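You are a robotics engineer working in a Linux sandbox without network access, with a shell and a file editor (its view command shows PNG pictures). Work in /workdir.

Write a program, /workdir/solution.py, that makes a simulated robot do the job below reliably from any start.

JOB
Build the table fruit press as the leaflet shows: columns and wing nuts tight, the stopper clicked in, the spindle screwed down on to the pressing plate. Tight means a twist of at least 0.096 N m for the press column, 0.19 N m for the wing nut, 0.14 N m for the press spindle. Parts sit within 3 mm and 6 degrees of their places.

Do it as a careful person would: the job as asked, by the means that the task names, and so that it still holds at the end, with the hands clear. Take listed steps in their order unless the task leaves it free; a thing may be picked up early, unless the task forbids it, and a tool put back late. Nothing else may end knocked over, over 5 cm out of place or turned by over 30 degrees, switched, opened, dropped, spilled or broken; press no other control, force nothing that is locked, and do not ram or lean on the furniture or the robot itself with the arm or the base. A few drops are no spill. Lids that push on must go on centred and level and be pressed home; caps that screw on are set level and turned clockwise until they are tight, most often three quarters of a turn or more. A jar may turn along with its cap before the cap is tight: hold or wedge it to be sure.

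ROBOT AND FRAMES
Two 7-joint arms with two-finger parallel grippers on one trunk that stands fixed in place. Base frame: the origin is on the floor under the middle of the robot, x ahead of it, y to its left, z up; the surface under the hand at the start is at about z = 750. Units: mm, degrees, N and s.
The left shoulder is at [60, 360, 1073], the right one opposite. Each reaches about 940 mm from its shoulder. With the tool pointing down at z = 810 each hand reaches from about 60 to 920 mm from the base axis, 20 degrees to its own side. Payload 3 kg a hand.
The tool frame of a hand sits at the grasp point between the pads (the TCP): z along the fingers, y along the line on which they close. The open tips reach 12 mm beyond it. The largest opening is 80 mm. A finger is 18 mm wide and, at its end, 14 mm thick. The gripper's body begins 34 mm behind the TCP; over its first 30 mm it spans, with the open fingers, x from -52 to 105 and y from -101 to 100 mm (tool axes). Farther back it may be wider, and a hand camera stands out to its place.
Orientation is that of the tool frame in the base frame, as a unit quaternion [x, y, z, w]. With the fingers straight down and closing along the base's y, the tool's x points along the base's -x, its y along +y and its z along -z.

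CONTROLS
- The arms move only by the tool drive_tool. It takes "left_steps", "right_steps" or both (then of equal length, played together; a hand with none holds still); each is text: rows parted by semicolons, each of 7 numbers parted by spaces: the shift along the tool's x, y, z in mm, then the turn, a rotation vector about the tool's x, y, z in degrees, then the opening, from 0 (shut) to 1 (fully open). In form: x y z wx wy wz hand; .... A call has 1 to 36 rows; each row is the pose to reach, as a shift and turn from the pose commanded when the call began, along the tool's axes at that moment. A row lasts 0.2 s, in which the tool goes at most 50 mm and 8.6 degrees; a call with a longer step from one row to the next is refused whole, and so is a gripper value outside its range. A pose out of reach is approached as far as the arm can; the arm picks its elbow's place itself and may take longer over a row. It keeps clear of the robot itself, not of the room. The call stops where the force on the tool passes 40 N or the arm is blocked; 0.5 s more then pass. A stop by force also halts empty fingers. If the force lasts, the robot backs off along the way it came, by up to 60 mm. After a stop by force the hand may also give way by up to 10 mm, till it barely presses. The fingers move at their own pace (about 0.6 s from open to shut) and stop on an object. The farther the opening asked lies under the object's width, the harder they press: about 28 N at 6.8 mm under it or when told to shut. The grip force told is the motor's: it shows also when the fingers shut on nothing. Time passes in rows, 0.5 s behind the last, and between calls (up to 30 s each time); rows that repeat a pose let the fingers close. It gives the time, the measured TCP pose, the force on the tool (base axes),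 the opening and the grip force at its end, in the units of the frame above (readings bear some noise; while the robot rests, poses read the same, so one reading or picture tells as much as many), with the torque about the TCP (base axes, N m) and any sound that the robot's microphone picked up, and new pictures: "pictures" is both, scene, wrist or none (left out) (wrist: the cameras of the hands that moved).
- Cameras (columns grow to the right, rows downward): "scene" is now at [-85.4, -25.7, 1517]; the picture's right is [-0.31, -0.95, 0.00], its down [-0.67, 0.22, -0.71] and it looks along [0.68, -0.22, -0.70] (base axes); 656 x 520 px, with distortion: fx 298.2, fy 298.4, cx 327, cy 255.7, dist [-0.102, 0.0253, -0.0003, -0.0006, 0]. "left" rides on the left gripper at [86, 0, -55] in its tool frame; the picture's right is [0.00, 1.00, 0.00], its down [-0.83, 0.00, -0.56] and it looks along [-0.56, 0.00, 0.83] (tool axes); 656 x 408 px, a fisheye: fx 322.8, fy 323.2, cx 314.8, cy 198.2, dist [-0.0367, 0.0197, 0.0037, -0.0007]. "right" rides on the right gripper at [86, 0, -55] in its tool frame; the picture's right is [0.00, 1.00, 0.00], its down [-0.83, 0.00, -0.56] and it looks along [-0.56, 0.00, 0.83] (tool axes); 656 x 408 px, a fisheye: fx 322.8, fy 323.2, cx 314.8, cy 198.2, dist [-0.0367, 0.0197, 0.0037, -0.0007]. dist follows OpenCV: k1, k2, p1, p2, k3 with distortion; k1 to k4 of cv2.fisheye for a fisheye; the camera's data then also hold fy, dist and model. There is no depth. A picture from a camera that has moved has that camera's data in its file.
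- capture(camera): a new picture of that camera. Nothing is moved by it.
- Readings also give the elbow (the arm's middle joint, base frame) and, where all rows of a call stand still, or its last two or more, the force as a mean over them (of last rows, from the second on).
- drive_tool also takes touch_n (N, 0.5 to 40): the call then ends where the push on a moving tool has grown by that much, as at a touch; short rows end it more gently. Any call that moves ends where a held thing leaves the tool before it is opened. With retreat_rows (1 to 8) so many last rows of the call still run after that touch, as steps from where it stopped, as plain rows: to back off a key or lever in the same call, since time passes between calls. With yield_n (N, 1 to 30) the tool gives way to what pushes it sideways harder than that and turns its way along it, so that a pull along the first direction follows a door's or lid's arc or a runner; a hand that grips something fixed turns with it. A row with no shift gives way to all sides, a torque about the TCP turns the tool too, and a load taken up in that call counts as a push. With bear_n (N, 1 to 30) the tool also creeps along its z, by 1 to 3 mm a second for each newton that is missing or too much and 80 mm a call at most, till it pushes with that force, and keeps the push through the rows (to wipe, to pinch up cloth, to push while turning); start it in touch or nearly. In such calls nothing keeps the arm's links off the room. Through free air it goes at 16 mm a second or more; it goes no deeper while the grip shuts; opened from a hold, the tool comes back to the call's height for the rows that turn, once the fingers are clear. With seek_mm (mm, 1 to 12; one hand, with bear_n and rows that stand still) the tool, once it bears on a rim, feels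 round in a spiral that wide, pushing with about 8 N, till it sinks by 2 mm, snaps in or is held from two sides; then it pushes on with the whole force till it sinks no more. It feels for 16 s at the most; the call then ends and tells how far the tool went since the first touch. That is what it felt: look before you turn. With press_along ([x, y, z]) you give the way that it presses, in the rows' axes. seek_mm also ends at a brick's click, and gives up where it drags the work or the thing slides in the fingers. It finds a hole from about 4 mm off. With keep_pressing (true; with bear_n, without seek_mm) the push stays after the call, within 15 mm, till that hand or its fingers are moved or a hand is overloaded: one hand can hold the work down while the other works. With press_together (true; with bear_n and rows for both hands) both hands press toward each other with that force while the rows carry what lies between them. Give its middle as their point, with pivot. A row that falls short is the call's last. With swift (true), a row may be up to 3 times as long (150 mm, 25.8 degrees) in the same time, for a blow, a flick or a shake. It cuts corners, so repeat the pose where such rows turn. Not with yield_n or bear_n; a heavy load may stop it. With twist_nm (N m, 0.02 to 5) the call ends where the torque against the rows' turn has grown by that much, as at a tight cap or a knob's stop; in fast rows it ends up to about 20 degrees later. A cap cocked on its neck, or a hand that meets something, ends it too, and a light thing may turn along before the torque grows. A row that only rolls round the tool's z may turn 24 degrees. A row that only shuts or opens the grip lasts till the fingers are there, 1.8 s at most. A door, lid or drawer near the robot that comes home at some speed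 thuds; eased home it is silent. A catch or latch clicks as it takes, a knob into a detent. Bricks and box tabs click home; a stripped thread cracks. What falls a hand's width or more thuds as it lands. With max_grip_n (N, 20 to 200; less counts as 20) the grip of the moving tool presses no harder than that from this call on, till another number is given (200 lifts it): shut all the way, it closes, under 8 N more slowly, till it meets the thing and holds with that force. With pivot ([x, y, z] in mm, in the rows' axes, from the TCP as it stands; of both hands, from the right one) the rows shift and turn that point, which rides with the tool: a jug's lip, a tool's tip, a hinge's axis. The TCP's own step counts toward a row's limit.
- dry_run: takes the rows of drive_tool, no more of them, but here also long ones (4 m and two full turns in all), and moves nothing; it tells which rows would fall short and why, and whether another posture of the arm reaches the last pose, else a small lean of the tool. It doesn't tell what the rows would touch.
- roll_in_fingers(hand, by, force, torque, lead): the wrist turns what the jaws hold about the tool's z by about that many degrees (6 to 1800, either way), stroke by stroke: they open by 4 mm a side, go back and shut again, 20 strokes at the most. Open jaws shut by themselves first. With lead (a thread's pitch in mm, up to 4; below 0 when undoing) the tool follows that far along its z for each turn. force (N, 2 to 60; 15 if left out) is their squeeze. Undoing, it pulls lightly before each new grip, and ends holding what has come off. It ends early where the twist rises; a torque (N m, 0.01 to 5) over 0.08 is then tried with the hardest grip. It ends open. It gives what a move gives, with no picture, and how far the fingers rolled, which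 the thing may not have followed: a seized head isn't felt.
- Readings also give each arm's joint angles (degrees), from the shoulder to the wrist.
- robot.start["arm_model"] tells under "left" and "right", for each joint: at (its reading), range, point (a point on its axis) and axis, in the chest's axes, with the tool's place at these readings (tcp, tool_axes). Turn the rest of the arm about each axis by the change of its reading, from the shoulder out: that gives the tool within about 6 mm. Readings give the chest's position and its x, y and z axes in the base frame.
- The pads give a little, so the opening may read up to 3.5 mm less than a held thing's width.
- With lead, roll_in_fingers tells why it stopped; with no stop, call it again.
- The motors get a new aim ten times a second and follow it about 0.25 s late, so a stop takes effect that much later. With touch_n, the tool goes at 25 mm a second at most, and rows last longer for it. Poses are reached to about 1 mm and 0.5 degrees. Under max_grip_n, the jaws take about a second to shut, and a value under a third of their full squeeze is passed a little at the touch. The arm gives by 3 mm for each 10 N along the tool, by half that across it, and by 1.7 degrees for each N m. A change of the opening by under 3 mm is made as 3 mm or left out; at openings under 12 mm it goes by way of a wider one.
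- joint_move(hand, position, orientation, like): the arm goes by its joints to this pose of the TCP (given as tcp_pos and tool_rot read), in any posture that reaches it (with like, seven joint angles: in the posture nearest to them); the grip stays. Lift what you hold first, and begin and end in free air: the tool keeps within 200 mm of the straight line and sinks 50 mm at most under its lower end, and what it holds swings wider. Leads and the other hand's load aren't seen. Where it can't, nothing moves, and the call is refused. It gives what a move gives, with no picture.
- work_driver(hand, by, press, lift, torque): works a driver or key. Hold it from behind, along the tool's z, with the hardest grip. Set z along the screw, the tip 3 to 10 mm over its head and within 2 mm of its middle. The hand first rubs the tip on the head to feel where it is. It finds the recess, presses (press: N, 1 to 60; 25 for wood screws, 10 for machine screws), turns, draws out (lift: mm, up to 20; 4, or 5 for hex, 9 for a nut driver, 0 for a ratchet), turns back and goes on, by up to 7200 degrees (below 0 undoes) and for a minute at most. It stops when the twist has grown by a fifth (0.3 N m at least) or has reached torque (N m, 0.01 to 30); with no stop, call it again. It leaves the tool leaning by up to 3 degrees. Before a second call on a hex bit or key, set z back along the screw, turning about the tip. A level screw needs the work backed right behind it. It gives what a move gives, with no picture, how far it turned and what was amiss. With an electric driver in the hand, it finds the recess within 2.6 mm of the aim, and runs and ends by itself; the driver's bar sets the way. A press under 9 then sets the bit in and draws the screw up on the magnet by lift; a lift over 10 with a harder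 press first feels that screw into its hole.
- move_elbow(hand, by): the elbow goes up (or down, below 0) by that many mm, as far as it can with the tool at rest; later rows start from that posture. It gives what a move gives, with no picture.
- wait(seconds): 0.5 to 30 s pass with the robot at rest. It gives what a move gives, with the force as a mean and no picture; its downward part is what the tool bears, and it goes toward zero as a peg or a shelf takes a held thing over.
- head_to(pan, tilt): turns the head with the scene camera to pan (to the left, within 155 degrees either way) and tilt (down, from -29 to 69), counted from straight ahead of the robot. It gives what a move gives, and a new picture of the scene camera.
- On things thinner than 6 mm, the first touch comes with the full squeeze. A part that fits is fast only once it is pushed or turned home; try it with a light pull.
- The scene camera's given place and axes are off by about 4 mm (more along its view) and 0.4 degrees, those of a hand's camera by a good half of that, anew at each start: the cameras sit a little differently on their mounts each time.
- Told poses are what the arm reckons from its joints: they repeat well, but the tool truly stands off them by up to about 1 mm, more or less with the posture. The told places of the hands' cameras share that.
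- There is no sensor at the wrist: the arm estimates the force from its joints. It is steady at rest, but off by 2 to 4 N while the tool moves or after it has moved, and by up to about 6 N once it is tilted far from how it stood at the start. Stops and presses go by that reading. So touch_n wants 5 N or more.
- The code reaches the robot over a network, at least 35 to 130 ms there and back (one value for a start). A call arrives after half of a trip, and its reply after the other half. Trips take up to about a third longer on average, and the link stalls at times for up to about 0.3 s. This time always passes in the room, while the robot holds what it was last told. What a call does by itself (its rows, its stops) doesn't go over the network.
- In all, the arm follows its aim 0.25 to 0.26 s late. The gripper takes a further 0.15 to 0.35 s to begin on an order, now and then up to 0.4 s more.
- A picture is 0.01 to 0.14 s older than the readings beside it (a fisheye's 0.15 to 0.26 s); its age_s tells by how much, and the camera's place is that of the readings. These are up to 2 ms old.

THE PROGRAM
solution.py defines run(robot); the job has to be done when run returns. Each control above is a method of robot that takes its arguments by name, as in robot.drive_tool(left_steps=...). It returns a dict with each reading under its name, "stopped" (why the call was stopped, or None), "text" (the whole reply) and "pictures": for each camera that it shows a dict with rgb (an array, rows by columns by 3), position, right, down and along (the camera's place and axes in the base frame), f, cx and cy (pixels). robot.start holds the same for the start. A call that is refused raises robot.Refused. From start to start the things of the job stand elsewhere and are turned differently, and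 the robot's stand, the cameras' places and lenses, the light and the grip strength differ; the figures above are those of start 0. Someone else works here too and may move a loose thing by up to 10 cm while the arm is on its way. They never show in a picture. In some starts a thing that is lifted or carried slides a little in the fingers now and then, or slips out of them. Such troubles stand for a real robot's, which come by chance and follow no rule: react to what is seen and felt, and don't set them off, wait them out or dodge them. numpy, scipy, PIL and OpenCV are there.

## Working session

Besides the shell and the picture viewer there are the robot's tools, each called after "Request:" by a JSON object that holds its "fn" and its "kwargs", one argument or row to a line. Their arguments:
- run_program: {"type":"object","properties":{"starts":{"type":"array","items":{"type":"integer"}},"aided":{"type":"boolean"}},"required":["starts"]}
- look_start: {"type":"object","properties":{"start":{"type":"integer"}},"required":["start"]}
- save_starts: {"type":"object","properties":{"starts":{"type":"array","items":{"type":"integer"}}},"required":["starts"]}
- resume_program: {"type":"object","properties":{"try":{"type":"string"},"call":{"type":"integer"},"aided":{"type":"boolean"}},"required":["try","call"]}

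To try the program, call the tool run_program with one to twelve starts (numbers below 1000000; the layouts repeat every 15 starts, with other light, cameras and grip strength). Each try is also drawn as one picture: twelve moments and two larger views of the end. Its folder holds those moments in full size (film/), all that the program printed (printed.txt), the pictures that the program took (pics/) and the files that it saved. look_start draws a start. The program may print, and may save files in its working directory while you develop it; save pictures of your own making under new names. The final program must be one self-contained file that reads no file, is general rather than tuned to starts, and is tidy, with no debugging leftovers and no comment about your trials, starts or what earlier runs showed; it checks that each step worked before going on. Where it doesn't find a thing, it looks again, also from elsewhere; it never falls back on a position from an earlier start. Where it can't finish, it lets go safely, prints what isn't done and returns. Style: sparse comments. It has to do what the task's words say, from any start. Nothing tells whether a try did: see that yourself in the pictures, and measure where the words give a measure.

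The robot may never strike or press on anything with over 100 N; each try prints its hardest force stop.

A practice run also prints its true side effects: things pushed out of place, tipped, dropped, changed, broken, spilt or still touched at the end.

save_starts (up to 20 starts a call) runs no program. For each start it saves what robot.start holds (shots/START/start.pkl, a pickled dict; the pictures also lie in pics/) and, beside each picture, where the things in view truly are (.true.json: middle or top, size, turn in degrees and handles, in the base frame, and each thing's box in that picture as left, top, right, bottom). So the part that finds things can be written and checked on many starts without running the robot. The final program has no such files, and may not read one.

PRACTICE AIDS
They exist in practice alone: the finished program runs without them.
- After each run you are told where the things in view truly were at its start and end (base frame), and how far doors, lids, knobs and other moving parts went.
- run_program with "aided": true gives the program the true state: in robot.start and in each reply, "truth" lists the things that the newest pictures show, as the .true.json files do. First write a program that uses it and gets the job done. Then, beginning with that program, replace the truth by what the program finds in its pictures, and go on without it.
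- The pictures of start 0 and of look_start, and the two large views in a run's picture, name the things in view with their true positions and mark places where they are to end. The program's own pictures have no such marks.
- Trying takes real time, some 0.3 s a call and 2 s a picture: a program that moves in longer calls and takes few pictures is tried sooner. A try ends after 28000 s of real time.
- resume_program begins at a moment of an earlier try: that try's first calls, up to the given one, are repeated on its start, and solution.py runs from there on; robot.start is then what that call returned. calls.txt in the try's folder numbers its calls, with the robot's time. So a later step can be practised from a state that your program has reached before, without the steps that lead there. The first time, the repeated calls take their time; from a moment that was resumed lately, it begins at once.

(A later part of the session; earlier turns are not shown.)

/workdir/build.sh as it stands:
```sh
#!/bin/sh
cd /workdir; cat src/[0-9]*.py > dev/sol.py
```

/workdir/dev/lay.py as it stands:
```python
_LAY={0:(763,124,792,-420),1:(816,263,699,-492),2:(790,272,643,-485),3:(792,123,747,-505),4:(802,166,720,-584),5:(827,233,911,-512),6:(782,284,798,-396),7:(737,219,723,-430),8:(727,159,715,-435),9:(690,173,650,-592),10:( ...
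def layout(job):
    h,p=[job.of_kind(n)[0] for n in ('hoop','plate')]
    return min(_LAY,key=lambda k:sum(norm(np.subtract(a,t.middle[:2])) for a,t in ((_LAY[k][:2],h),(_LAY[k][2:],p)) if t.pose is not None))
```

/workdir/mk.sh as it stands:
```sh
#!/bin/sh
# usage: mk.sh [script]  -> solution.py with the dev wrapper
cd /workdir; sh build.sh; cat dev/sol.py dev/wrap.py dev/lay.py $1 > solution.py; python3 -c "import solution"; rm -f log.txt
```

```bash
cd /workdir && ls && cp -r src src_run018 && sh mk.sh && wc -l solution.py src/*.py && cat dev/wrap.py
```

```text
build.sh
dev
m_left.png
m_right.png
m_scene.png
mk.sh
pics
runs
shots
solution.py
src
src_ctx6
src_ctx7a
src_ctx8a
src_ctx9a
src_run015
src_run016
start0
v.png
v2.png
v3.png
  1972 solution.py
   260 src/10_motion.py
   144 src/20_shapes.py
   339 src/30_vision.py
   259 src/35_world.py
   257 src/40_plan.py
   609 src/50_job.py
  3840 total


# ======================= development wrapper (not part of the final program)
import sys as _sys, resource as _rs, pickle as _pk, time as _tm, traceback as _tb
np.set_printoptions(suppress=True, precision=1, linewidth=200)
_LOG = open('log.txt', 'w', buffering=1); _EV = []; _S = dict(n=0, t=0, t0=_tm.time(), truth=None)
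_NAMES = {id(v): k for k, v in list(globals().items()) if isinstance(v, Shape)}
def log(*a): _LOG.write('%4d %6.1f ' % (_S['n'], _S['t']) + ' '.join(str(x) for x in a) + '\n')
_print = print
def print(*a):
    log('PRINT', *a); _print(int(_S['t']), *a); e = _sys.exc_info()[1]
    if e and not isinstance(e, (Trouble, _Cap)): log(_tb.format_exc())
class _Cap(BaseException): pass
class _Proxy:
    def __init__(s, r): s.r, s.start, s.Refused = r, r.start, r.Refused
    def __getattr__(s, name):
        def call(**kw):
            if _S['t'] > CAP: raise _Cap()
            who = [f.name for f in _tb.extract_stack()[:-1] if f.name not in ('drive', 'move', 'shift', 'w', '<module>')][-2:]
            try: r = getattr(s.r, name)(**kw)
            except s.Refused as e: _S['n'] += 1; log('  REFUSED', name, who, e, str(kw)[:600]); raise
            _S['n'] += 1; _S['t'] = r.get('time', _S['t'])
            side = 'left' if 'left_steps' in kw or 'left' in (kw.get('hand'), kw.get('camera')) else 'right'
            if name == 'capture': _S['truth'] = r.get('truth'); log('  .capture', side)
            elif name == 'dry_run': log('  .dry', side, r['text'][:230])
            else:
                q = frame(r[side + '_tcp_pos'], Rotation.from_quat(r[side + '_tool_rot']).as_matrix()); a = _S['job'].arms[side == 'left']
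                sp = a.split(q); rows = kw.get(side + '_steps', '').count(';') + 1
                log('  .%s %s/%s n%d' % (side[0], *who, rows), sp[:3], 'L%.0f Y%.0f' % (norm(sp[3:6]), sp[6]), 'g%.1f' % r[side + '_finger_gap'], 'F', np.array(r[side + '_ft_force']).round(), 'T%.2f' % r[side + '_ft_torque'][2],
                    'q', [int(x) for x in r[side + '_joint angles'][2::2]], (r['stopped'] or '')[:110], r.get('heard') or '', r.get('fingers rolled') or '')
                more = [l for l in r['text'].split('\n') if not l.startswith(('time', 'left', 'right', 'chest', 'head', 'stopped', 'heard'))]
                if more and not r['stopped']: log('  TEXT', ' / '.join(more)[:200])
            return r
        return call
def _pp(p): return 'None' if p is None else '%s t%.1f y%.0f' % (p[:3, 3], tilt(p), bearing(p[:3, 0]))
def _true(shape, pose):
    nm = _NAMES[id(shape)].lower(); c = carry(pose, shape.middle)
    ts = [t for t in _S['truth'] or [] if nm in t['name'] and norm(t['centre'] - c) < 150]
    if not ts: return ''
    t = min(ts, key=lambda t: norm(t['centre'] - c)); return '| est-true %s tilt %s' % (c - t['centre'], t['tilt'])
def _ev(tag, shape, views, things, p0, p1, score):
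    _EV.append(dict(tag=tag, n=_S['n'], shape=_NAMES[id(shape)], views=[(getattr(v, 'n', 0), getattr(v, 'side', 'scene'), v.pose, v.gap) for v in views],
                    things=[(_NAMES[id(t.shape)], t.pose) for t in things], p0=p0, p1=p1, score=score))
    log('EV%d' % (len(_EV) - 1), tag, _NAMES[id(shape)], '%.2f' % score, _pp(p1), '' if p0 is None or p1 is None else 'd%s r%s' % ((p1 - p0)[:3, 3], rotvec(p1[:3, :3] @ p0[:3, :3].T)), '' if p1 is None else _true(shape, p1))
def _caller(): return [f.name for f in _tb.extract_stack() if f.name != 'w'][-2]
_view, _slid, _locate, _fit, _agree, _still, _insp = Arm.view, slid, locate, fit, agreement, View.still_shows, Job.inspect
def w(s): v = _view(s); v.n, v.side = _S['n'], s.side; return v
Arm.view = w
def w(shape, pose, pads, view, price): r = _slid(shape, pose, pads, view, price); _ev('see_load', shape, [view], [], pose, r, price); return r
slid = w
def w(s, t, o): r = _still(s, t, o); log('still', r); return r
View.still_shows = w
def w(s, part, views):
    p0 = part.pose; _S['ag'] = []; r = _insp(s, part, views); _ev('inspect', part.shape, views, s.things(part), p0, part.pose, max(_S['ag'], default=0)); return r
Job.inspect = w
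def w(kind, views, things, *a): r = _locate(kind, views, things, *a); _ev(_caller(), kind.shape, views, things, None, r[1], r[0]); return r
locate = w
def w(shape, pose, views, things, *a, **k):
    r = _fit(shape, pose, views, things, *a, **k); c = _caller()
    if c not in ('inspect', 'settle', '<listcomp>'): _ev('fit:' + c, shape, views, things, pose, r, 0)
    return r
fit = w
def w(*a):
    r = _agree(*a); c = _caller()
    if c == 'measure_base': log('agreement %.2f' % r)
    _S.setdefault('ag', []).append(r)
    return r
agreement = w
def _trace(name):
    f = getattr(Job, name)
    def w(s, *a, **k):
        log('>', name, *[x.kind.name for x in (a[0][:1] if name == 'mount' else a) if isinstance(x, Part)]); r = f(s, *a, **k)
        if name == 'plan' and r:
            a, b = [r.arm.split(p @ r.grasp.pose) for p in (r.source, r.goal.host.pose @ r.goal.local)]
            log('LEG %s c%.1f %s %s L%.0f Y%.0f -> %s%s L%.0f Y%.0f grip%s w%.1f short%s' % (r.arm.side, r.cost, 'R' if r.grasp.rough else '', a[:3], norm(a[3:6]), a[6], 'seat' if r.goal.host is s.base else 'stand' if r.goal.depth else 'spot', b[:3], norm(b[3:6]), b[6], r.grasp.pose[:3, 3], r.grasp.width, r.grasp.short))
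        if name in ('enter', 'confirm'): log('<', name, r, '' if name != 'enter' else 'left %.1f' % s.left_to_go(*a))
        if name == 'take_stock': log('lens', [(x.lens[:3, 3], rotvec(x.lens[:3, :3])) for x in s.arms])
        if name in ('advance', 'take_stock'): _pk.dump(_EV, open('events.pkl', 'wb')); log('real', int(_tm.time() - _S['t0']), 'cpu', int(_tm.process_time()), 'MB', _rs.getrusage(0).ru_maxrss // 1024)
        return r
    setattr(Job, name, w)
for _n in 'take_stock make_room mount advance find plan pick put enter confirm screw screw_on click_in clear_round set_aside lay_down review'.split(): _trace(_n)
_init = Job.__init__
def w(s, r): _S['job'] = s; _init(s, r)
Job.__init__ = w
def stage(job, part):
    ready = []
    def step(part):
        if not part.in_stand: job.find(part)
        leg = job.plan(part)
        if not leg or leg.goal.host is job.base: ready.append(1)
        else: job.transfer(part, leg)
    for _ in range(6):
        if not ready: job.attempt(step, part)
_run = run
def run(robot):
    try: (script or _run)(_Proxy(robot))
    except _Cap: print('time cap')
    except Exception: log(_tb.format_exc()); print(_tb.format_exc()[-500:])
    _pk.dump(_EV, open('events.pkl', 'wb'))
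CAP, script = 1500, None
```

Request:
{"fn": "run_program", "kwargs": {
  "starts": [65,80,59,72,180,48,51,70,67,71,73,61],
  "aided": true
}}

```text
start 65: the program ran to its end; ended at 1082 s after 725 calls; force stops 0; side effects: none; picture: runs/018_start65/film.png
truly, at the start (base frame, mm): basket slat middle [652.0, 212.0, 808.0], turned 0.0 degrees; basket slat middle [652.0, 166.0, 808.0], turned 0.0 degrees; basket slat middle [652.0, 120.0, 808.0], turned 0.0 degrees; basket slat middle [652.0, 74.0, 808.0], turned 0.0 degrees; basket slat middle [652.0, 28.0, 808.0], turned 0.0 degrees; basket slat middle [708.0, 212.0, 808.0], turned 0.0 degrees; basket slat middle [708.0, 166.0, 808.0], turned 0.0 degrees; basket slat middle [708.0, 120.0, 808.0], turned 0.0 degrees; basket slat middle [708.0, 74.0, 808.0], turned 0.0 degrees; basket slat middle [708.0, 28.0, 808.0], turned 0.0 degrees; basket hoop middle [827.0, 233.0, 771.0], turned 142.0 degrees; pressing plate middle [911.0, -512.0, 811.0], turned -164.0 degrees; cross bar middle [880.0, -160.0, 783.0], turned -90.0 degrees; drain stopper middle [751.0, -529.0, 770.0], turned -110.0 degrees; press column middle [715.0, -350.0, 825.0], turned -90.0 degrees; press column middle [780.0, -350.0, 825.0], turned -90.0 degrees
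truly, at the end (base frame, mm): basket slat middle [715.0, -113.0, 828.0], turned -72.0 degrees; basket slat middle [780.0, -161.0, 828.0], turned 0.0 degrees; basket slat middle [770.0, -132.0, 828.0], turned 36.0 degrees; basket slat middle [771.0, -190.0, 828.0], turned -36.0 degrees; basket slat middle [745.0, -114.0, 828.0], turned 72.0 degrees; basket slat middle [681.0, -161.0, 828.0], turned 0.0 degrees; basket slat middle [690.0, -190.0, 828.0], turned 36.0 degrees; basket slat middle [690.0, -132.0, 828.0], turned -36.0 degrees; basket slat middle [746.0, -209.0, 828.0], turned -72.0 degrees; basket slat middle [715.0, -209.0, 828.0], turned 72.0 degrees; basket hoop middle [731.0, -161.0, 864.0], turned 90.0 degrees; pressing plate middle [731.0, -162.0, 835.0], turned 83.0 degrees; cross bar middle [730.0, -162.0, 907.0], turned -90.0 degrees; drain stopper middle [659.0, -161.0, 799.0], turned 119.0 degrees; press column middle [730.0, -56.0, 862.0], turned -57.0 degrees; press column middle [731.0, -266.0, 862.0], turned -73.0 degrees
651 nut: the right arm did not get there
651 nut, while laying it down: there is no room for it
1082 The press is built.

start 80: the program ran to its end; ended at 1515 s after 917 calls; force stops 1, the hardest at 40 N; side effects: none; picture: runs/018_start80/film.png
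truly, at the start (base frame, mm): basket slat middle [652.0, 212.0, 808.0], turned 0.0 degrees; basket slat middle [652.0, 166.0, 808.0], turned 0.0 degrees; basket slat middle [652.0, 120.0, 808.0], turned 0.0 degrees; basket slat middle [652.0, 74.0, 808.0], turned 0.0 degrees; basket slat middle [652.0, 28.0, 808.0], turned 0.0 degrees; basket slat middle [708.0, 212.0, 808.0], turned 0.0 degrees; basket slat middle [708.0, 166.0, 808.0], turned 0.0 degrees; basket slat middle [708.0, 120.0, 808.0], turned 0.0 degrees; basket slat middle [708.0, 74.0, 808.0], turned 0.0 degrees; basket slat middle [708.0, 28.0, 808.0], turned 0.0 degrees; basket hoop middle [827.0, 233.0, 771.0], turned 142.0 degrees; pressing plate middle [911.0, -512.0, 811.0], turned -164.0 degrees; cross bar middle [880.0, -160.0, 783.0], turned -90.0 degrees; drain stopper middle [751.0, -529.0, 770.0], turned -110.0 degrees; press column middle [715.0, -350.0, 825.0], turned -90.0 degrees; press column middle [780.0, -350.0, 825.0], turned -90.0 degrees
truly, at the end (base frame, mm): basket slat middle [689.0, -189.0, 828.0], turned 36.0 degrees; basket slat middle [689.0, -131.0, 828.0], turned -36.0 degrees; basket slat middle [770.0, -131.0, 828.0], turned 36.0 degrees; basket slat middle [714.0, -208.0, 828.0], turned 72.0 degrees; basket slat middle [770.0, -190.0, 828.0], turned -36.0 degrees; basket slat middle [680.0, -160.0, 828.0], turned 0.0 degrees; basket slat middle [714.0, -113.0, 828.0], turned -72.0 degrees; basket slat middle [780.0, -160.0, 828.0], turned 0.0 degrees; basket slat middle [745.0, -208.0, 828.0], turned -72.0 degrees; basket slat middle [745.0, -113.0, 828.0], turned 72.0 degrees; basket hoop middle [730.0, -161.0, 864.0], turned 90.0 degrees; pressing plate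 middle [729.0, -162.0, 835.0], turned 99.0 degrees; cross bar middle [730.0, -161.0, 907.0], turned -90.0 degrees; drain stopper middle [658.0, -160.0, 799.0], turned 120.0 degrees; press column middle [730.0, -55.0, 862.0], turned -53.0 degrees; press column middle [729.0, -265.0, 862.0], turned -68.0 degrees
777 nut: the fingers did not shut on it
948 nut: it is not to be found
1111 nut: it is not to be found
1351 nut: no hand gets at it
1514 time cap

start 59: the program ran to its end; ended at 1160 s after 791 calls; force stops 0; side effects: none; picture: runs/018_start59/film.png
truly, at the start (base frame, mm): basket slat middle [602.0, 212.0, 808.0], turned 0.0 degrees; basket slat middle [602.0, 166.0, 808.0], turned 0.0 degrees; basket slat middle [602.0, 120.0, 808.0], turned 0.0 degrees; basket slat middle [602.0, 74.0, 808.0], turned 0.0 degrees; basket slat middle [602.0, 28.0, 808.0], turned 0.0 degrees; basket slat middle [658.0, 212.0, 808.0], turned 0.0 degrees; basket slat middle [658.0, 166.0, 808.0], turned 0.0 degrees; basket slat middle [658.0, 120.0, 808.0], turned 0.0 degrees; basket slat middle [658.0, 74.0, 808.0], turned 0.0 degrees; basket slat middle [658.0, 28.0, 808.0], turned 0.0 degrees; basket hoop middle [829.0, 198.0, 771.0], turned 163.0 degrees; pressing plate middle [809.0, -532.0, 811.0], turned 23.0 degrees; cross bar middle [830.0, -160.0, 783.0], turned -90.0 degrees; drain stopper middle [731.0, -387.0, 770.0], turned -3.0 degrees; press column middle [665.0, -350.0, 825.0], turned -90.0 degrees; press column middle [730.0, -350.0, 825.0], turned -90.0 degrees
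truly, at the end (base frame, mm): basket slat middle [641.0, -131.0, 828.0], turned 144.0 degrees; basket slat middle [732.0, -160.0, 828.0], turned 0.0 degrees; basket slat middle [641.0, -190.0, 828.0], turned -144.0 degrees; basket slat middle [666.0, -208.0, 828.0], turned 72.0 degrees; basket slat middle [697.0, -113.0, 828.0], turned 72.0 degrees; basket slat middle [632.0, -161.0, 828.0], turned 0.0 degrees; basket slat middle [666.0, -113.0, 828.0], turned -72.0 degrees; basket slat middle [722.0, -131.0, 828.0], turned 36.0 degrees; basket slat middle [722.0, -189.0, 828.0], turned -36.0 degrees; basket slat middle [697.0, -208.0, 828.0], turned -72.0 degrees; basket hoop middle [682.0, -161.0, 864.0], turned 90.0 degrees; pressing plate middle [683.0, -161.0, 835.0], turned 58.0 degrees; cross bar middle [681.0, -160.0, 907.0], turned -90.0 degrees; drain stopper middle [611.0, -160.0, 799.0], turned 15.0 degrees; press column middle [682.0, -55.0, 862.0], turned -50.0 degrees; press column middle [682.0, -265.0, 862.0], turned -75.0 degrees
1012 spindle: the right arm did not get there
1160 The press is built.

start 72: the program ran to its end; ended at 998 s after 690 calls; force stops 0; side effects: none; picture: runs/018_start72/film.png
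truly, at the start (base frame, mm): basket slat middle [552.0, 312.0, 808.0], turned 0.0 degrees; basket slat middle [552.0, 266.0, 808.0], turned 0.0 degrees; basket slat middle [552.0, 220.0, 808.0], turned 0.0 degrees; basket slat middle [552.0, 174.0, 808.0], turned 0.0 degrees; basket slat middle [552.0, 128.0, 808.0], turned 0.0 degrees; basket slat middle [608.0, 312.0, 808.0], turned 0.0 degrees; basket slat middle [608.0, 266.0, 808.0], turned 0.0 degrees; basket slat middle [608.0, 220.0, 808.0], turned 0.0 degrees; basket slat middle [608.0, 174.0, 808.0], turned 0.0 degrees; basket slat middle [608.0, 128.0, 808.0], turned 0.0 degrees; basket hoop middle [752.0, 245.0, 771.0], turned 78.0 degrees; pressing plate middle [793.0, -280.0, 811.0], turned -74.0 degrees; cross bar middle [780.0, -60.0, 783.0], turned -90.0 degrees; drain stopper middle [825.0, -50.0, 767.0], turned 14.0 degrees; press column middle [615.0, -250.0, 825.0], turned -90.0 degrees; press column middle [680.0, -250.0, 825.0], turned -90.0 degrees
truly, at the end (base frame, mm): basket slat middle [680.0, -59.0, 828.0], turned 0.0 degrees; basket slat middle [590.0, -88.0, 828.0], turned 36.0 degrees; basket slat middle [671.0, -30.0, 828.0], turned 36.0 degrees; basket slat middle [646.0, -12.0, 828.0], turned 72.0 degrees; basket slat middle [615.0, -12.0, 828.0], turned -72.0 degrees; basket slat middle [581.0, -59.0, 828.0], turned -1.0 degrees; basket slat middle [671.0, -89.0, 828.0], turned -36.0 degrees; basket slat middle [615.0, -107.0, 828.0], turned -108.0 degrees; basket slat middle [591.0, -30.0, 828.0], turned 144.0 degrees; basket slat middle [646.0, -107.0, 828.0], turned -72.0 degrees; basket hoop middle [632.0, -60.0, 864.0], turned 90.0 degrees; pressing plate middle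 [631.0, -60.0, 835.0], turned -72.0 degrees; cross bar middle [630.0, -60.0, 907.0], turned -90.0 degrees; drain stopper middle [560.0, -59.0, 799.0], turned -51.0 degrees; press column middle [630.0, -164.0, 862.0], turned -68.0 degrees; press column middle [631.0, 46.0, 862.0], turned -70.0 degrees
998 The press is built.

start 180: the program ran to its end; ended at 1503 s after 952 calls; force stops 2, the hardest at 40 N; side effects: none; picture: runs/018_start180/film.png
truly, at the start (base frame, mm): basket slat middle [552.0, 162.0, 808.0], turned 0.0 degrees; basket slat middle [552.0, 116.0, 808.0], turned 0.0 degrees; basket slat middle [552.0, 70.0, 808.0], turned 0.0 degrees; basket slat middle [552.0, 24.0, 808.0], turned 0.0 degrees; basket slat middle [552.0, -22.0, 808.0], turned 0.0 degrees; basket slat middle [608.0, 162.0, 808.0], turned 0.0 degrees; basket slat middle [608.0, 116.0, 808.0], turned 0.0 degrees; basket slat middle [608.0, 70.0, 808.0], turned 0.0 degrees; basket slat middle [608.0, 24.0, 808.0], turned 0.0 degrees; basket slat middle [608.0, -22.0, 808.0], turned 0.0 degrees; basket hoop middle [763.0, 124.0, 771.0], turned -133.0 degrees; pressing plate middle [792.0, -420.0, 811.0], turned -8.0 degrees; cross bar middle [780.0, -210.0, 783.0], turned -90.0 degrees; drain stopper middle [513.0, -365.0, 770.0], turned -148.0 degrees; press column middle [615.0, -400.0, 825.0], turned -90.0 degrees; press column middle [680.0, -400.0, 825.0], turned -90.0 degrees
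truly, at the end (base frame, mm): basket slat middle [590.0, -180.0, 828.0], turned -36.0 degrees; basket slat middle [615.0, -256.0, 828.0], turned -108.0 degrees; basket slat middle [646.0, -161.0, 828.0], turned -108.0 degrees; basket slat middle [671.0, -180.0, 828.0], turned 36.0 degrees; basket slat middle [580.0, -209.0, 828.0], turned 0.0 degrees; basket slat middle [590.0, -238.0, 828.0], turned 36.0 degrees; basket slat middle [615.0, -162.0, 828.0], turned -72.0 degrees; basket slat middle [671.0, -238.0, 828.0], turned -36.0 degrees; basket slat middle [646.0, -256.0, 828.0], turned -72.0 degrees; basket hoop middle [631.0, -209.0, 864.0], turned -90.0 degrees; pressing plate middle [630.0, -210.0, 835.0], turned 7.0 degrees; cross bar middle [630.0, -210.0, 907.0], turned -90.0 degrees; drain stopper middle [559.0, -209.0, 799.0], turned 14.0 degrees; press column middle [631.0, -314.0, 862.0], turned -82.0 degrees; press column middle [630.0, -104.0, 862.0], turned -75.0 degrees; wing nut middle [631.0, -314.0, 922.0], turned -70.0 degrees
590 hoop: it left the fingers
985 spindle: the right arm did not get there
986 spindle, while laying it down: the right arm did not get there
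1108 spindle: it is no longer where it was
1135 spindle: the fingers met something
1163 spindle: the fingers did not shut on it
1200 spindle: the fingers did not shut on it
1241 spindle: the fingers met something
1483 spindle: the fingers met something
1502 time cap

start 48: the program ran to its end; ended at 1048 s after 706 calls; force stops 0; side effects: none; picture: runs/018_start48/film.png
truly, at the start (base frame, mm): basket slat middle [552.0, 212.0, 808.0], turned 0.0 degrees; basket slat middle [552.0, 166.0, 808.0], turned 0.0 degrees; basket slat middle [552.0, 120.0, 808.0], turned 0.0 degrees; basket slat middle [552.0, 74.0, 808.0], turned 0.0 degrees; basket slat middle [552.0, 28.0, 808.0], turned 0.0 degrees; basket slat middle [608.0, 212.0, 808.0], turned 0.0 degrees; basket slat middle [608.0, 166.0, 808.0], turned 0.0 degrees; basket slat middle [608.0, 120.0, 808.0], turned 0.0 degrees; basket slat middle [608.0, 74.0, 808.0], turned 0.0 degrees; basket slat middle [608.0, 28.0, 808.0], turned 0.0 degrees; basket hoop middle [792.0, 123.0, 771.0], turned 2.0 degrees; pressing plate middle [747.0, -505.0, 811.0], turned -152.0 degrees; cross bar middle [780.0, -160.0, 783.0], turned -90.0 degrees; drain stopper middle [806.0, -318.0, 770.0], turned 50.0 degrees; press column middle [615.0, -350.0, 825.0], turned -90.0 degrees; press column middle [680.0, -350.0, 825.0], turned -90.0 degrees
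truly, at the end (base frame, mm): basket slat middle [589.0, -190.0, 828.0], turned 37.0 degrees; basket slat middle [589.0, -132.0, 828.0], turned 144.0 degrees; basket slat middle [614.0, -113.0, 828.0], turned -72.0 degrees; basket slat middle [670.0, -132.0, 828.0], turned 36.0 degrees; basket slat middle [670.0, -190.0, 828.0], turned -36.0 degrees; basket slat middle [580.0, -161.0, 828.0], turned 0.0 degrees; basket slat middle [679.0, -161.0, 828.0], turned 0.0 degrees; basket slat middle [614.0, -208.0, 828.0], turned -108.0 degrees; basket slat middle [645.0, -114.0, 828.0], turned -108.0 degrees; basket slat middle [645.0, -208.0, 828.0], turned -72.0 degrees; basket hoop middle [630.0, -160.0, 864.0], turned 91.0 degrees; pressing plate middle [630.0, -161.0, 835.0], turned -122.0 degrees; cross bar middle [630.0, -161.0, 907.0], turned -90.0 degrees; drain stopper middle [559.0, -161.0, 799.0], turned -20.0 degrees; press column middle [629.0, -56.0, 862.0], turned -60.0 degrees; press column middle [630.0, -266.0, 862.0], turned -75.0 degrees
1048 The press is built.

start 51: the program ran to its end; ended at 1010 s after 713 calls; force stops 0; side effects: none; picture: runs/018_start51/film.png
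truly, at the start (base frame, mm): basket slat middle [552.0, 262.0, 808.0], turned 0.0 degrees; basket slat middle [552.0, 216.0, 808.0], turned 0.0 degrees; basket slat middle [552.0, 170.0, 808.0], turned 0.0 degrees; basket slat middle [552.0, 124.0, 808.0], turned 0.0 degrees; basket slat middle [552.0, 78.0, 808.0], turned 0.0 degrees; basket slat middle [608.0, 262.0, 808.0], turned 0.0 degrees; basket slat middle [608.0, 216.0, 808.0], turned 0.0 degrees; basket slat middle [608.0, 170.0, 808.0], turned 0.0 degrees; basket slat middle [608.0, 124.0, 808.0], turned 0.0 degrees; basket slat middle [608.0, 78.0, 808.0], turned 0.0 degrees; basket hoop middle [782.0, 284.0, 769.0], turned 29.0 degrees; pressing plate middle [798.0, -396.0, 811.0], turned 123.0 degrees; cross bar middle [780.0, -110.0, 783.0], turned -90.0 degrees; drain stopper middle [766.0, -589.0, 758.0], turned 132.0 degrees; press column middle [615.0, -300.0, 825.0], turned -90.0 degrees; press column middle [680.0, -300.0, 825.0], turned -90.0 degrees
truly, at the end (base frame, mm): basket slat middle [589.0, -140.0, 828.0], turned 36.0 degrees; basket slat middle [589.0, -81.0, 828.0], turned 144.0 degrees; basket slat middle [614.0, -63.0, 828.0], turned -72.0 degrees; basket slat middle [670.0, -81.0, 828.0], turned 37.0 degrees; basket slat middle [645.0, -158.0, 828.0], turned -72.0 degrees; basket slat middle [580.0, -110.0, 828.0], turned 0.0 degrees; basket slat middle [680.0, -110.0, 828.0], turned 0.0 degrees; basket slat middle [670.0, -140.0, 828.0], turned -36.0 degrees; basket slat middle [614.0, -158.0, 828.0], turned -108.0 degrees; basket slat middle [645.0, -63.0, 828.0], turned -108.0 degrees; basket hoop middle [630.0, -112.0, 864.0], turned 90.0 degrees; pressing plate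 middle [629.0, -110.0, 835.0], turned 133.0 degrees; cross bar middle [630.0, -110.0, 907.0], turned -90.0 degrees; drain stopper middle [559.0, -111.0, 799.0], turned 89.0 degrees; press column middle [630.0, -216.0, 862.0], turned -75.0 degrees; press column middle [629.0, -6.0, 862.0], turned -75.0 degrees
1009 The press is built.

start 70: the program ran to its end; ended at 1092 s after 746 calls; force stops 0; side effects: none; picture: runs/018_start70/film.png
truly, at the start (base frame, mm): basket slat middle [552.0, 312.0, 808.0], turned 0.0 degrees; basket slat middle [552.0, 266.0, 808.0], turned 0.0 degrees; basket slat middle [552.0, 220.0, 808.0], turned 0.0 degrees; basket slat middle [552.0, 174.0, 808.0], turned 0.0 degrees; basket slat middle [552.0, 128.0, 808.0], turned 0.0 degrees; basket slat middle [608.0, 312.0, 808.0], turned 0.0 degrees; basket slat middle [608.0, 266.0, 808.0], turned 0.0 degrees; basket slat middle [608.0, 220.0, 808.0], turned 0.0 degrees; basket slat middle [608.0, 174.0, 808.0], turned 0.0 degrees; basket slat middle [608.0, 128.0, 808.0], turned 0.0 degrees; basket hoop middle [756.0, 310.0, 771.0], turned 47.0 degrees; pressing plate middle [777.0, -326.0, 811.0], turned 8.0 degrees; cross bar middle [780.0, -60.0, 783.0], turned -90.0 degrees; drain stopper middle [473.0, -429.0, 758.0], turned -162.0 degrees; press column middle [615.0, -250.0, 825.0], turned -90.0 degrees; press column middle [680.0, -250.0, 825.0], turned -90.0 degrees
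truly, at the end (base frame, mm): basket slat middle [679.0, -61.0, 828.0], turned 0.0 degrees; basket slat middle [670.0, -90.0, 828.0], turned -36.0 degrees; basket slat middle [645.0, -14.0, 828.0], turned 72.0 degrees; basket slat middle [645.0, -109.0, 828.0], turned 108.0 degrees; basket slat middle [669.0, -32.0, 828.0], turned 36.0 degrees; basket slat middle [579.0, -61.0, 828.0], turned 0.0 degrees; basket slat middle [589.0, -91.0, 828.0], turned 36.0 degrees; basket slat middle [589.0, -32.0, 828.0], turned 144.0 degrees; basket slat middle [614.0, -109.0, 828.0], turned 72.0 degrees; basket slat middle [614.0, -14.0, 828.0], turned 108.0 degrees; basket hoop middle [630.0, -62.0, 864.0], turned 90.0 degrees; pressing plate middle [630.0, -61.0, 835.0], turned 23.0 degrees; cross bar middle [630.0, -62.0, 907.0], turned -90.0 degrees; drain stopper middle [558.0, -61.0, 799.0], turned 88.0 degrees; press column middle [629.0, -166.0, 862.0], turned -74.0 degrees; press column middle [629.0, 44.0, 862.0], turned -69.0 degrees
1092 The press is built.

start 67: the program ran to its end; ended at 1113 s after 787 calls; force stops 0; side effects: none; picture: runs/018_start67/film.png
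truly, at the start (base frame, mm): basket slat middle [552.0, 312.0, 808.0], turned 0.0 degrees; basket slat middle [552.0, 266.0, 808.0], turned 0.0 degrees; basket slat middle [552.0, 220.0, 808.0], turned 0.0 degrees; basket slat middle [552.0, 174.0, 808.0], turned 0.0 degrees; basket slat middle [552.0, 128.0, 808.0], turned 0.0 degrees; basket slat middle [608.0, 312.0, 808.0], turned 0.0 degrees; basket slat middle [608.0, 266.0, 808.0], turned 0.0 degrees; basket slat middle [608.0, 220.0, 808.0], turned 0.0 degrees; basket slat middle [608.0, 174.0, 808.0], turned 0.0 degrees; basket slat middle [608.0, 128.0, 808.0], turned 0.0 degrees; basket hoop middle [737.0, 219.0, 771.0], turned -44.0 degrees; pressing plate middle [723.0, -430.0, 811.0], turned -177.0 degrees; cross bar middle [780.0, -60.0, 783.0], turned -90.0 degrees; drain stopper middle [722.0, -283.0, 770.0], turned -7.0 degrees; press column middle [615.0, -250.0, 825.0], turned -90.0 degrees; press column middle [680.0, -250.0, 825.0], turned -90.0 degrees
truly, at the end (base frame, mm): basket slat middle [670.0, -89.0, 828.0], turned -36.0 degrees; basket slat middle [645.0, -13.0, 828.0], turned 72.0 degrees; basket slat middle [614.0, -108.0, 828.0], turned -108.0 degrees; basket slat middle [670.0, -31.0, 828.0], turned 36.0 degrees; basket slat middle [580.0, -60.0, 828.0], turned 0.0 degrees; basket slat middle [589.0, -89.0, 828.0], turned 36.0 degrees; basket slat middle [589.0, -31.0, 828.0], turned 144.0 degrees; basket slat middle [614.0, -13.0, 828.0], turned -73.0 degrees; basket slat middle [645.0, -108.0, 828.0], turned -72.0 degrees; basket hoop middle [629.0, -61.0, 864.0], turned 90.0 degrees; pressing plate middle [629.0, -60.0, 835.0], turned -165.0 degrees; cross bar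 middle [629.0, -59.0, 907.0], turned -91.0 degrees; drain stopper middle [558.0, -60.0, 799.0], turned 14.0 degrees; press column middle [629.0, -165.0, 862.0], turned -68.0 degrees; press column middle [630.0, 45.0, 862.0], turned -75.0 degrees; wing nut middle [630.0, 45.0, 922.0], turned -153.0 degrees
929 spindle: the right arm did not get there
940 spindle: the right arm did not get there
1112 The press is built.

start 71: the program ran to its end; ended at 1045 s after 709 calls; force stops 0; side effects: none; picture: runs/018_start71/film.png
truly, at the start (base frame, mm): basket slat middle [552.0, 262.0, 808.0], turned 0.0 degrees; basket slat middle [552.0, 216.0, 808.0], turned 0.0 degrees; basket slat middle [552.0, 170.0, 808.0], turned 0.0 degrees; basket slat middle [552.0, 124.0, 808.0], turned 0.0 degrees; basket slat middle [552.0, 78.0, 808.0], turned 0.0 degrees; basket slat middle [608.0, 262.0, 808.0], turned 0.0 degrees; basket slat middle [608.0, 216.0, 808.0], turned 0.0 degrees; basket slat middle [608.0, 170.0, 808.0], turned 0.0 degrees; basket slat middle [608.0, 124.0, 808.0], turned 0.0 degrees; basket slat middle [608.0, 78.0, 808.0], turned 0.0 degrees; basket hoop middle [825.0, 237.0, 771.0], turned -124.0 degrees; pressing plate middle [723.0, -419.0, 811.0], turned -151.0 degrees; cross bar middle [780.0, -110.0, 783.0], turned -90.0 degrees; drain stopper middle [587.0, -544.0, 758.0], turned -58.0 degrees; press column middle [615.0, -300.0, 825.0], turned -90.0 degrees; press column middle [680.0, -300.0, 825.0], turned -90.0 degrees
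truly, at the end (base frame, mm): basket slat middle [680.0, -111.0, 828.0], turned 0.0 degrees; basket slat middle [590.0, -82.0, 828.0], turned -36.0 degrees; basket slat middle [670.0, -140.0, 828.0], turned -36.0 degrees; basket slat middle [615.0, -158.0, 828.0], turned -108.0 degrees; basket slat middle [646.0, -158.0, 828.0], turned -72.0 degrees; basket slat middle [581.0, -111.0, 828.0], turned 0.0 degrees; basket slat middle [590.0, -140.0, 828.0], turned 36.0 degrees; basket slat middle [646.0, -64.0, 828.0], turned 72.0 degrees; basket slat middle [615.0, -64.0, 828.0], turned -72.0 degrees; basket slat middle [671.0, -82.0, 828.0], turned -144.0 degrees; basket hoop middle [631.0, -111.0, 864.0], turned -90.0 degrees; pressing plate middle [631.0, -111.0, 835.0], turned -135.0 degrees; cross bar middle [629.0, -111.0, 907.0], turned -90.0 degrees; drain stopper middle [559.0, -111.0, 799.0], turned 15.0 degrees; press column middle [630.0, -216.0, 862.0], turned -75.0 degrees; press column middle [630.0, -6.0, 862.0], turned -75.0 degrees
1045 The press is built.

start 73: the program ran to its end; ended at 1038 s after 675 calls; force stops 0; side effects: none; picture: runs/018_start73/film.png
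truly, at the start (base frame, mm): basket slat middle [602.0, 362.0, 808.0], turned 0.0 degrees; basket slat middle [602.0, 316.0, 808.0], turned 0.0 degrees; basket slat middle [602.0, 270.0, 808.0], turned 0.0 degrees; basket slat middle [602.0, 224.0, 808.0], turned 0.0 degrees; basket slat middle [602.0, 178.0, 808.0], turned 0.0 degrees; basket slat middle [658.0, 362.0, 808.0], turned 0.0 degrees; basket slat middle [658.0, 316.0, 808.0], turned 0.0 degrees; basket slat middle [658.0, 270.0, 808.0], turned 0.0 degrees; basket slat middle [658.0, 224.0, 808.0], turned 0.0 degrees; basket slat middle [658.0, 178.0, 808.0], turned 0.0 degrees; basket hoop middle [838.0, 385.0, 768.0], turned -88.0 degrees; pressing plate middle [658.0, -410.0, 811.0], turned 10.0 degrees; cross bar middle [830.0, -10.0, 783.0], turned -90.0 degrees; drain stopper middle [516.0, 66.0, 758.0], turned 159.0 degrees; press column middle [665.0, -200.0, 825.0], turned -90.0 degrees; press column middle [730.0, -200.0, 825.0], turned -90.0 degrees
truly, at the end (base frame, mm): basket slat middle [729.0, -11.0, 828.0], turned 1.0 degrees; basket slat middle [720.0, -40.0, 828.0], turned -36.0 degrees; basket slat middle [695.0, 36.0, 828.0], turned 72.0 degrees; basket slat middle [664.0, -59.0, 828.0], turned -108.0 degrees; basket slat middle [720.0, 18.0, 828.0], turned 36.0 degrees; basket slat middle [629.0, -11.0, 828.0], turned 0.0 degrees; basket slat middle [639.0, -41.0, 828.0], turned 36.0 degrees; basket slat middle [639.0, 18.0, 828.0], turned 144.0 degrees; basket slat middle [664.0, 36.0, 828.0], turned 108.0 degrees; basket slat middle [695.0, -58.0, 828.0], turned -72.0 degrees; basket hoop middle [680.0, -12.0, 864.0], turned -89.0 degrees; pressing plate middle [680.0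, -12.0, 835.0], turned 30.0 degrees; cross bar middle [680.0, -12.0, 907.0], turned -90.0 degrees; drain stopper middle [609.0, -12.0, 799.0], turned -134.0 degrees; press column middle [680.0, -116.0, 862.0], turned -75.0 degrees; press column middle [679.0, 94.0, 862.0], turned -90.0 degrees
1037 The press is built.

start 61: the program ran to its end; ended at 1006 s after 711 calls; force stops 0; side effects: none; picture: runs/018_start61/film.png
truly, at the start (base frame, mm): basket slat middle [552.0, 312.0, 808.0], turned 0.0 degrees; basket slat middle [552.0, 266.0, 808.0], turned 0.0 degrees; basket slat middle [552.0, 220.0, 808.0], turned 0.0 degrees; basket slat middle [552.0, 174.0, 808.0], turned 0.0 degrees; basket slat middle [552.0, 128.0, 808.0], turned 0.0 degrees; basket slat middle [608.0, 312.0, 808.0], turned 0.0 degrees; basket slat middle [608.0, 266.0, 808.0], turned 0.0 degrees; basket slat middle [608.0, 220.0, 808.0], turned 0.0 degrees; basket slat middle [608.0, 174.0, 808.0], turned 0.0 degrees; basket slat middle [608.0, 128.0, 808.0], turned 0.0 degrees; basket hoop middle [816.0, 263.0, 771.0], turned -120.0 degrees; pressing plate middle [699.0, -492.0, 807.0], turned 157.0 degrees; cross bar middle [780.0, -60.0, 783.0], turned -90.0 degrees; drain stopper middle [802.0, -231.0, 770.0], turned -19.0 degrees; press column middle [615.0, -250.0, 825.0], turned -90.0 degrees; press column middle [680.0, -250.0, 825.0], turned -90.0 degrees
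truly, at the end (base frame, mm): basket slat middle [681.0, -60.0, 828.0], turned 0.0 degrees; basket slat middle [671.0, -89.0, 828.0], turned -36.0 degrees; basket slat middle [647.0, -13.0, 828.0], turned 72.0 degrees; basket slat middle [615.0, -107.0, 828.0], turned -108.0 degrees; basket slat middle [671.0, -31.0, 828.0], turned 36.0 degrees; basket slat middle [581.0, -60.0, 828.0], turned 0.0 degrees; basket slat middle [590.0, -89.0, 828.0], turned 36.0 degrees; basket slat middle [591.0, -30.0, 828.0], turned 144.0 degrees; basket slat middle [615.0, -12.0, 828.0], turned -72.0 degrees; basket slat middle [646.0, -107.0, 828.0], turned -72.0 degrees; basket hoop middle [632.0, -60.0, 864.0], turned -90.0 degrees; pressing plate middle [632.0, -60.0, 835.0], turned 150.0 degrees; cross bar middle [632.0, -61.0, 907.0], turned -90.0 degrees; drain stopper middle [560.0, -60.0, 799.0], turned 168.0 degrees; press column middle [630.0, -165.0, 862.0], turned -76.0 degrees; press column middle [631.0, 45.0, 862.0], turned -75.0 degrees
1005 The press is built.
```

```bash
cd /workdir && cat src/10_motion.py
```

```text
"""Builds the table fruit press in the order of its leaflet."""
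import collections
import functools
import itertools

import cv2
import numpy as np
from scipy.ndimage import gaussian_filter1d
from scipy.spatial.transform import Rotation

X, Y, Z = np.eye(3)
DOWN = np.diag([-1.0, 1.0, -1.0])
norm, inverse = np.linalg.norm, np.linalg.inv


class Trouble(Exception):
    """A step went wrong and may be tried again after a new look."""


class Dropped(Trouble):
    """The part left the fingers."""


# ---------------------------------------------------------------- geometry

def turn(axis, degrees):
    return Rotation.from_rotvec(np.multiply(axis, degrees), degrees=True).as_matrix()


def rotvec(matrix):
    return Rotation.from_matrix(matrix).as_rotvec(degrees=True)


def dot(a, b):
    return (a * b).sum(-1)


def unit(vectors):
    return vectors / np.maximum(norm(vectors, axis=-1, keepdims=True), 1e-9)


def best_of(scored):
    return max(scored, key=lambda one: one[0])


def frame(at=(0, 0, 0), rot=np.eye(3)):
    pose = np.eye(4)
    pose[:3, :3], pose[:3, 3] = rot, at
    return pose


def carry(pose, points):
    """Points given in a pose's frame, or in that of each of many poses."""
    if pose.ndim > 2:
        return points @ pose[:, :3, :3].transpose(0, 2, 1) + pose[:, None, :3, 3]
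    return np.asarray(points, float) @ pose[:3, :3].T + pose[:3, 3]


def nudge(change):
    return frame(change[:3], turn(change[3:], 1))


def spun(pose, axis, degrees, about=(0, 0, 0)):
    """A pose turned about a line that is given in its own frame."""
    return pose @ frame(about, turn(axis, degrees)) @ frame(np.negative(about))


def moved(pose, shift):
    return frame(pose[:3, 3] + shift, pose[:3, :3])


def at_height(pose, z):
    return moved(pose, (z - pose[2, 3]) * Z)


def heading(degrees):
    return turn(Z, degrees)[:, 0]


def bearing(vector):
    return np.degrees(np.arctan2(vector[1], vector[0]))


def wrap(degrees, period=360):
    return (degrees + period / 2) % period - period / 2


def between(a, b):
    """The shortest rotation from direction a to direction b, as a rotation vector."""
    axis = np.cross(a, b)
    return axis * np.degrees(np.arctan2(norm(axis), np.dot(a, b))) / max(norm(axis), 1e-12)


def tilt(pose):
    return norm(between(pose[:3, 2], Z))


def downward(pose):
    return -pose[2, :3]


def upright(at, yaw):
    return frame(at, turn(Z, yaw) @ DOWN)


# ---------------------------------------------------------------- arms

class Arm:
    """One arm. Rows count from the commanded pose, so that pose is tracked as `aim`.

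    `load` is the part in the fingers, `hold` its pose in the tool's frame, `lens` the camera's mounting error.
    `shunned` are tool poses that went wrong.
    """

    def __init__(self, robot, side):
        self.robot, self.side = robot, side
        model = robot.start['arm_model'][side]
        self.shoulder = np.add(model['point'][0], robot.start['chest position'])
        self.mid_roll = np.sign(model['axis'][6][2]) * np.mean(model['range'][6])
        self.home = upright((380, np.copysign(540, self.shoulder[1]), 1100), 0)
        self.load = self.hold = self.first_hold = self.grasp = None
        self.lens, self.clicked, self.shunned = np.eye(4), False, []
        self.read(robot.start)
        self.aim, self.opening = self.pose, self.gap

    def read(self, reply):
        side = self.side
        self.pose = frame(reply[side + '_tcp_pos'], Rotation.from_quat(reply[side + '_tool_rot']).as_matrix())
        self.gap, self.time = reply[side + '_finger_gap'], reply['time']
        self.swivel, self.twist = reply[side + '_joint angles'][2], reply[side + '_ft_torque'][2]
        self.stopped = reply['stopped'] or ''
        self.clicked |= any(sound in str(reply.get('heard')) for sound in ('snap', 'click'))

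    def view(self):
        return View(self.robot.capture(camera=self.side)['pictures'][self.side], self.lens, self.gap)

    def posture(self, poses):
        """With the elbow up: the wrist's distance, its outward bend, its roll from the middle, and points in the arm."""
        x, y, z, at = np.moveaxis(poses[..., :3, :], -1, 0)
        hub = at - 207 * z - self.shoulder
        wrist = hub - 88 * unit(hub - dot(hub, z)[..., None] * z)
        far, out = norm(wrist, axis=-1), unit(wrist * [1, 1, 0])

        def sloping(angle):
            return out * np.cos(angle)[..., None] + Z * np.sin(angle)[..., None]

        slope = np.arctan2(wrist[..., 2], dot(wrist, out))
        slope -= np.arccos(np.clip((far ** 2 + 393 ** 2 - 327 ** 2) / (786 * far), -1, 1))
        bend = np.degrees(np.arcsin(np.clip(dot(z, sloping(slope + np.radians(78))), -1, 1)))
        forearm = sloping(np.maximum(slope - np.radians(12), np.arctan2(z[..., 2], dot(z, out)) + np.radians(15)))
        roll = wrap(np.degrees(np.arctan2(-dot(forearm, y), -dot(forearm, x))) - self.mid_roll)
        left = unit(np.cross(forearm, z))
        wrist = hub - 88 * np.cross(z, left)
        points = [hub + 77 * z + 60 * y, hub + 77 * z - 60 * y, hub, wrist, wrist + 95 * left - 18 * Z,
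                  wrist - 110 * forearm + 60 * left, wrist - 110 * sloping(slope), wrist - 220 * sloping(slope)]
        return far, bend, roll, np.stack(points, -2) + self.shoulder

    def in_reach(self, pose):
        return moved(pose, 1.1 * max(0, self.posture(pose)[0] - 713) * unit((self.shoulder - pose[:3, 3]) * [1, 1, 0]))

    def split(self, pose):
        """Place, lean and yaw of a pose, the yaw wound as the wrist has to wind it."""
        lean = between(-Z, pose[:3, 2])
        yaw = bearing(-(turn(lean, 1).T @ pose[:3, 0]))
        wound = bearing(pose[:3, 3] - self.shoulder) + self.mid_roll + self.posture(pose)[2]
        return np.r_[pose[:3, 3], lean, wound + wrap(yaw - wound)]

    def steps(self, start, goals, step, degrees):
        poses, old = [], self.split(start)
        for goal in goals:
            new = self.split(goal)
            change = new - old
            count = max(1, int(np.ceil(max(norm(change[:3]) / step, norm(change[3:]) / degrees) - 1e-6)))
            states = [old + change * k / count for k in range(1, count + 1)]
            poses += [frame(state[:3], turn(state[3:6], 1) @ turn(Z, state[6]) @ DOWN) for state in states]
            old = new
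        return poses

    def rows(self, poses, openings):
        lines, spin = [], np.zeros(3)
        for pose, opening in zip(poses, openings):
            step = inverse(self.aim) @ pose
            short = rotvec(step[:3, :3])
            spin = min(short, short * (1 - 360 / max(norm(short), 1e-9)), key=lambda v: norm(v - spin))
            lines.append(' '.join('%.3f' % v for v in (*step[:3, 3], *spin, np.clip(opening / 80, 0, 1))))
        return {self.side + '_steps': ';'.join(lines)}

    def can_pass(self, goals):
        poses = self.steps(self.aim, goals, 150, 25)
        poses = poses if len(poses) <= 36 else self.steps(self.aim, goals, 300, 50)
        try:
            return 'fall short' not in self.robot.dry_run(**self.rows(poses, [self.opening] * len(poses)))['text']
        except self.robot.Refused:
            return True

    def check_load(self):
        if self.load and self.opening == 0 and ('left the tool' in self.stopped or self.gap < 0.4 * self.grasp.width):
            raise Dropped('it left the fingers')

    def drive(self, poses, openings, slack=4, **options):
        """Plays rows; tells whether the last one was reached."""
        if len(poses) > 36:
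            return all(self.drive(poses[rows], openings[rows], slack, **options) for rows in (np.s_[:30], np.s_[30:]))
        self.read(self.robot.drive_tool(**self.rows(poses, openings), **options))
        self.opening = openings[-1]
        miss = inverse(poses[-1]) @ self.pose
        reached = not self.stopped and max(norm(miss[:3, 3]), norm(rotvec(miss[:3, :3]))) < slack
        if 'on the row' in self.stopped and 'touch_n' in options:
            start, way = self.aim[:3, 3], unit(poses[-1][:3, 3] - self.aim[:3, 3])
            self.aim = moved(self.aim, way * dot(self.pose[:3, 3] - start, way))
        else:
            self.aim = poses[-1] if reached else self.pose
        self.check_load()
        return reached

    def move(self, goal, step=20, rest=0, **options):
        poses = self.steps(self.aim, [goal], step, 7) + [goal] * rest
        return self.drive(poses, [self.opening] * len(poses), **options)

    def shift(self, by, **options):
        return self.move(moved(self.aim, by), **options)

    def feel(self, by, newtons=6, step=4.5):
        """A guarded straight move; tells whether it touched."""
        return not self.shift(by, step=step, touch_n=newtons)

    def align(self, goal, point=(0, 0, 0)):
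        """Goes to a pose, and on by what a point that rides with the tool then lacks."""
        self.move(goal, step=15)
        miss = carry(goal, point) - carry(self.pose, point)
        if norm(miss[:2]) > 0.8:
            self.shift(miss * [1, 1, 0])

    def fingers(self, opening):
        self.drive([self.aim] * 2, [opening] * 2, np.inf)

    def bear(self, newtons, **options):
        along = [float(v) for v in self.aim[:3, :3].T @ -Z]
        still = self.rows([self.aim] * 4, [self.opening] * 4)
        self.read(self.robot.drive_tool(**still, bear_n=newtons, press_along=along, **options))
        self.aim = self.pose if self.stopped else at_height(self.aim, self.pose[2, 3] - 0.3 * newtons)
        self.check_load()

    def rolled(self, start, degrees, sink, rate):
        """Rows that turn about the tool's own axis, clockwise from above when it points down."""
        count = int(np.ceil(abs(degrees) / rate))
        return [start @ frame(Z * sink * k / count, turn(Z, degrees * k / count)) for k in range(1, count + 1)]

    def raise_elbow(self):
        if abs(self.swivel) > 45 and self.pose[2, 2] < -0.98:
            self.read(self.robot.move_elbow(hand=self.side, by=300))
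            self.aim = self.pose

    def unwind(self):
        """Goes home by the joints, into the posture of the start: the way out of a wound-up wrist."""
        self.move(self.in_reach(at_height(self.aim, max(self.aim[2, 3], 1080))), step=40)
        self.read(self.robot.joint_move(hand=self.side, position=self.home[:3, 3].tolist(), orientation=[0, 1, 0, 0],
                                        like=self.robot.start[self.side + '_joint angles']))
        self.aim = self.pose
        self.check_load()
```

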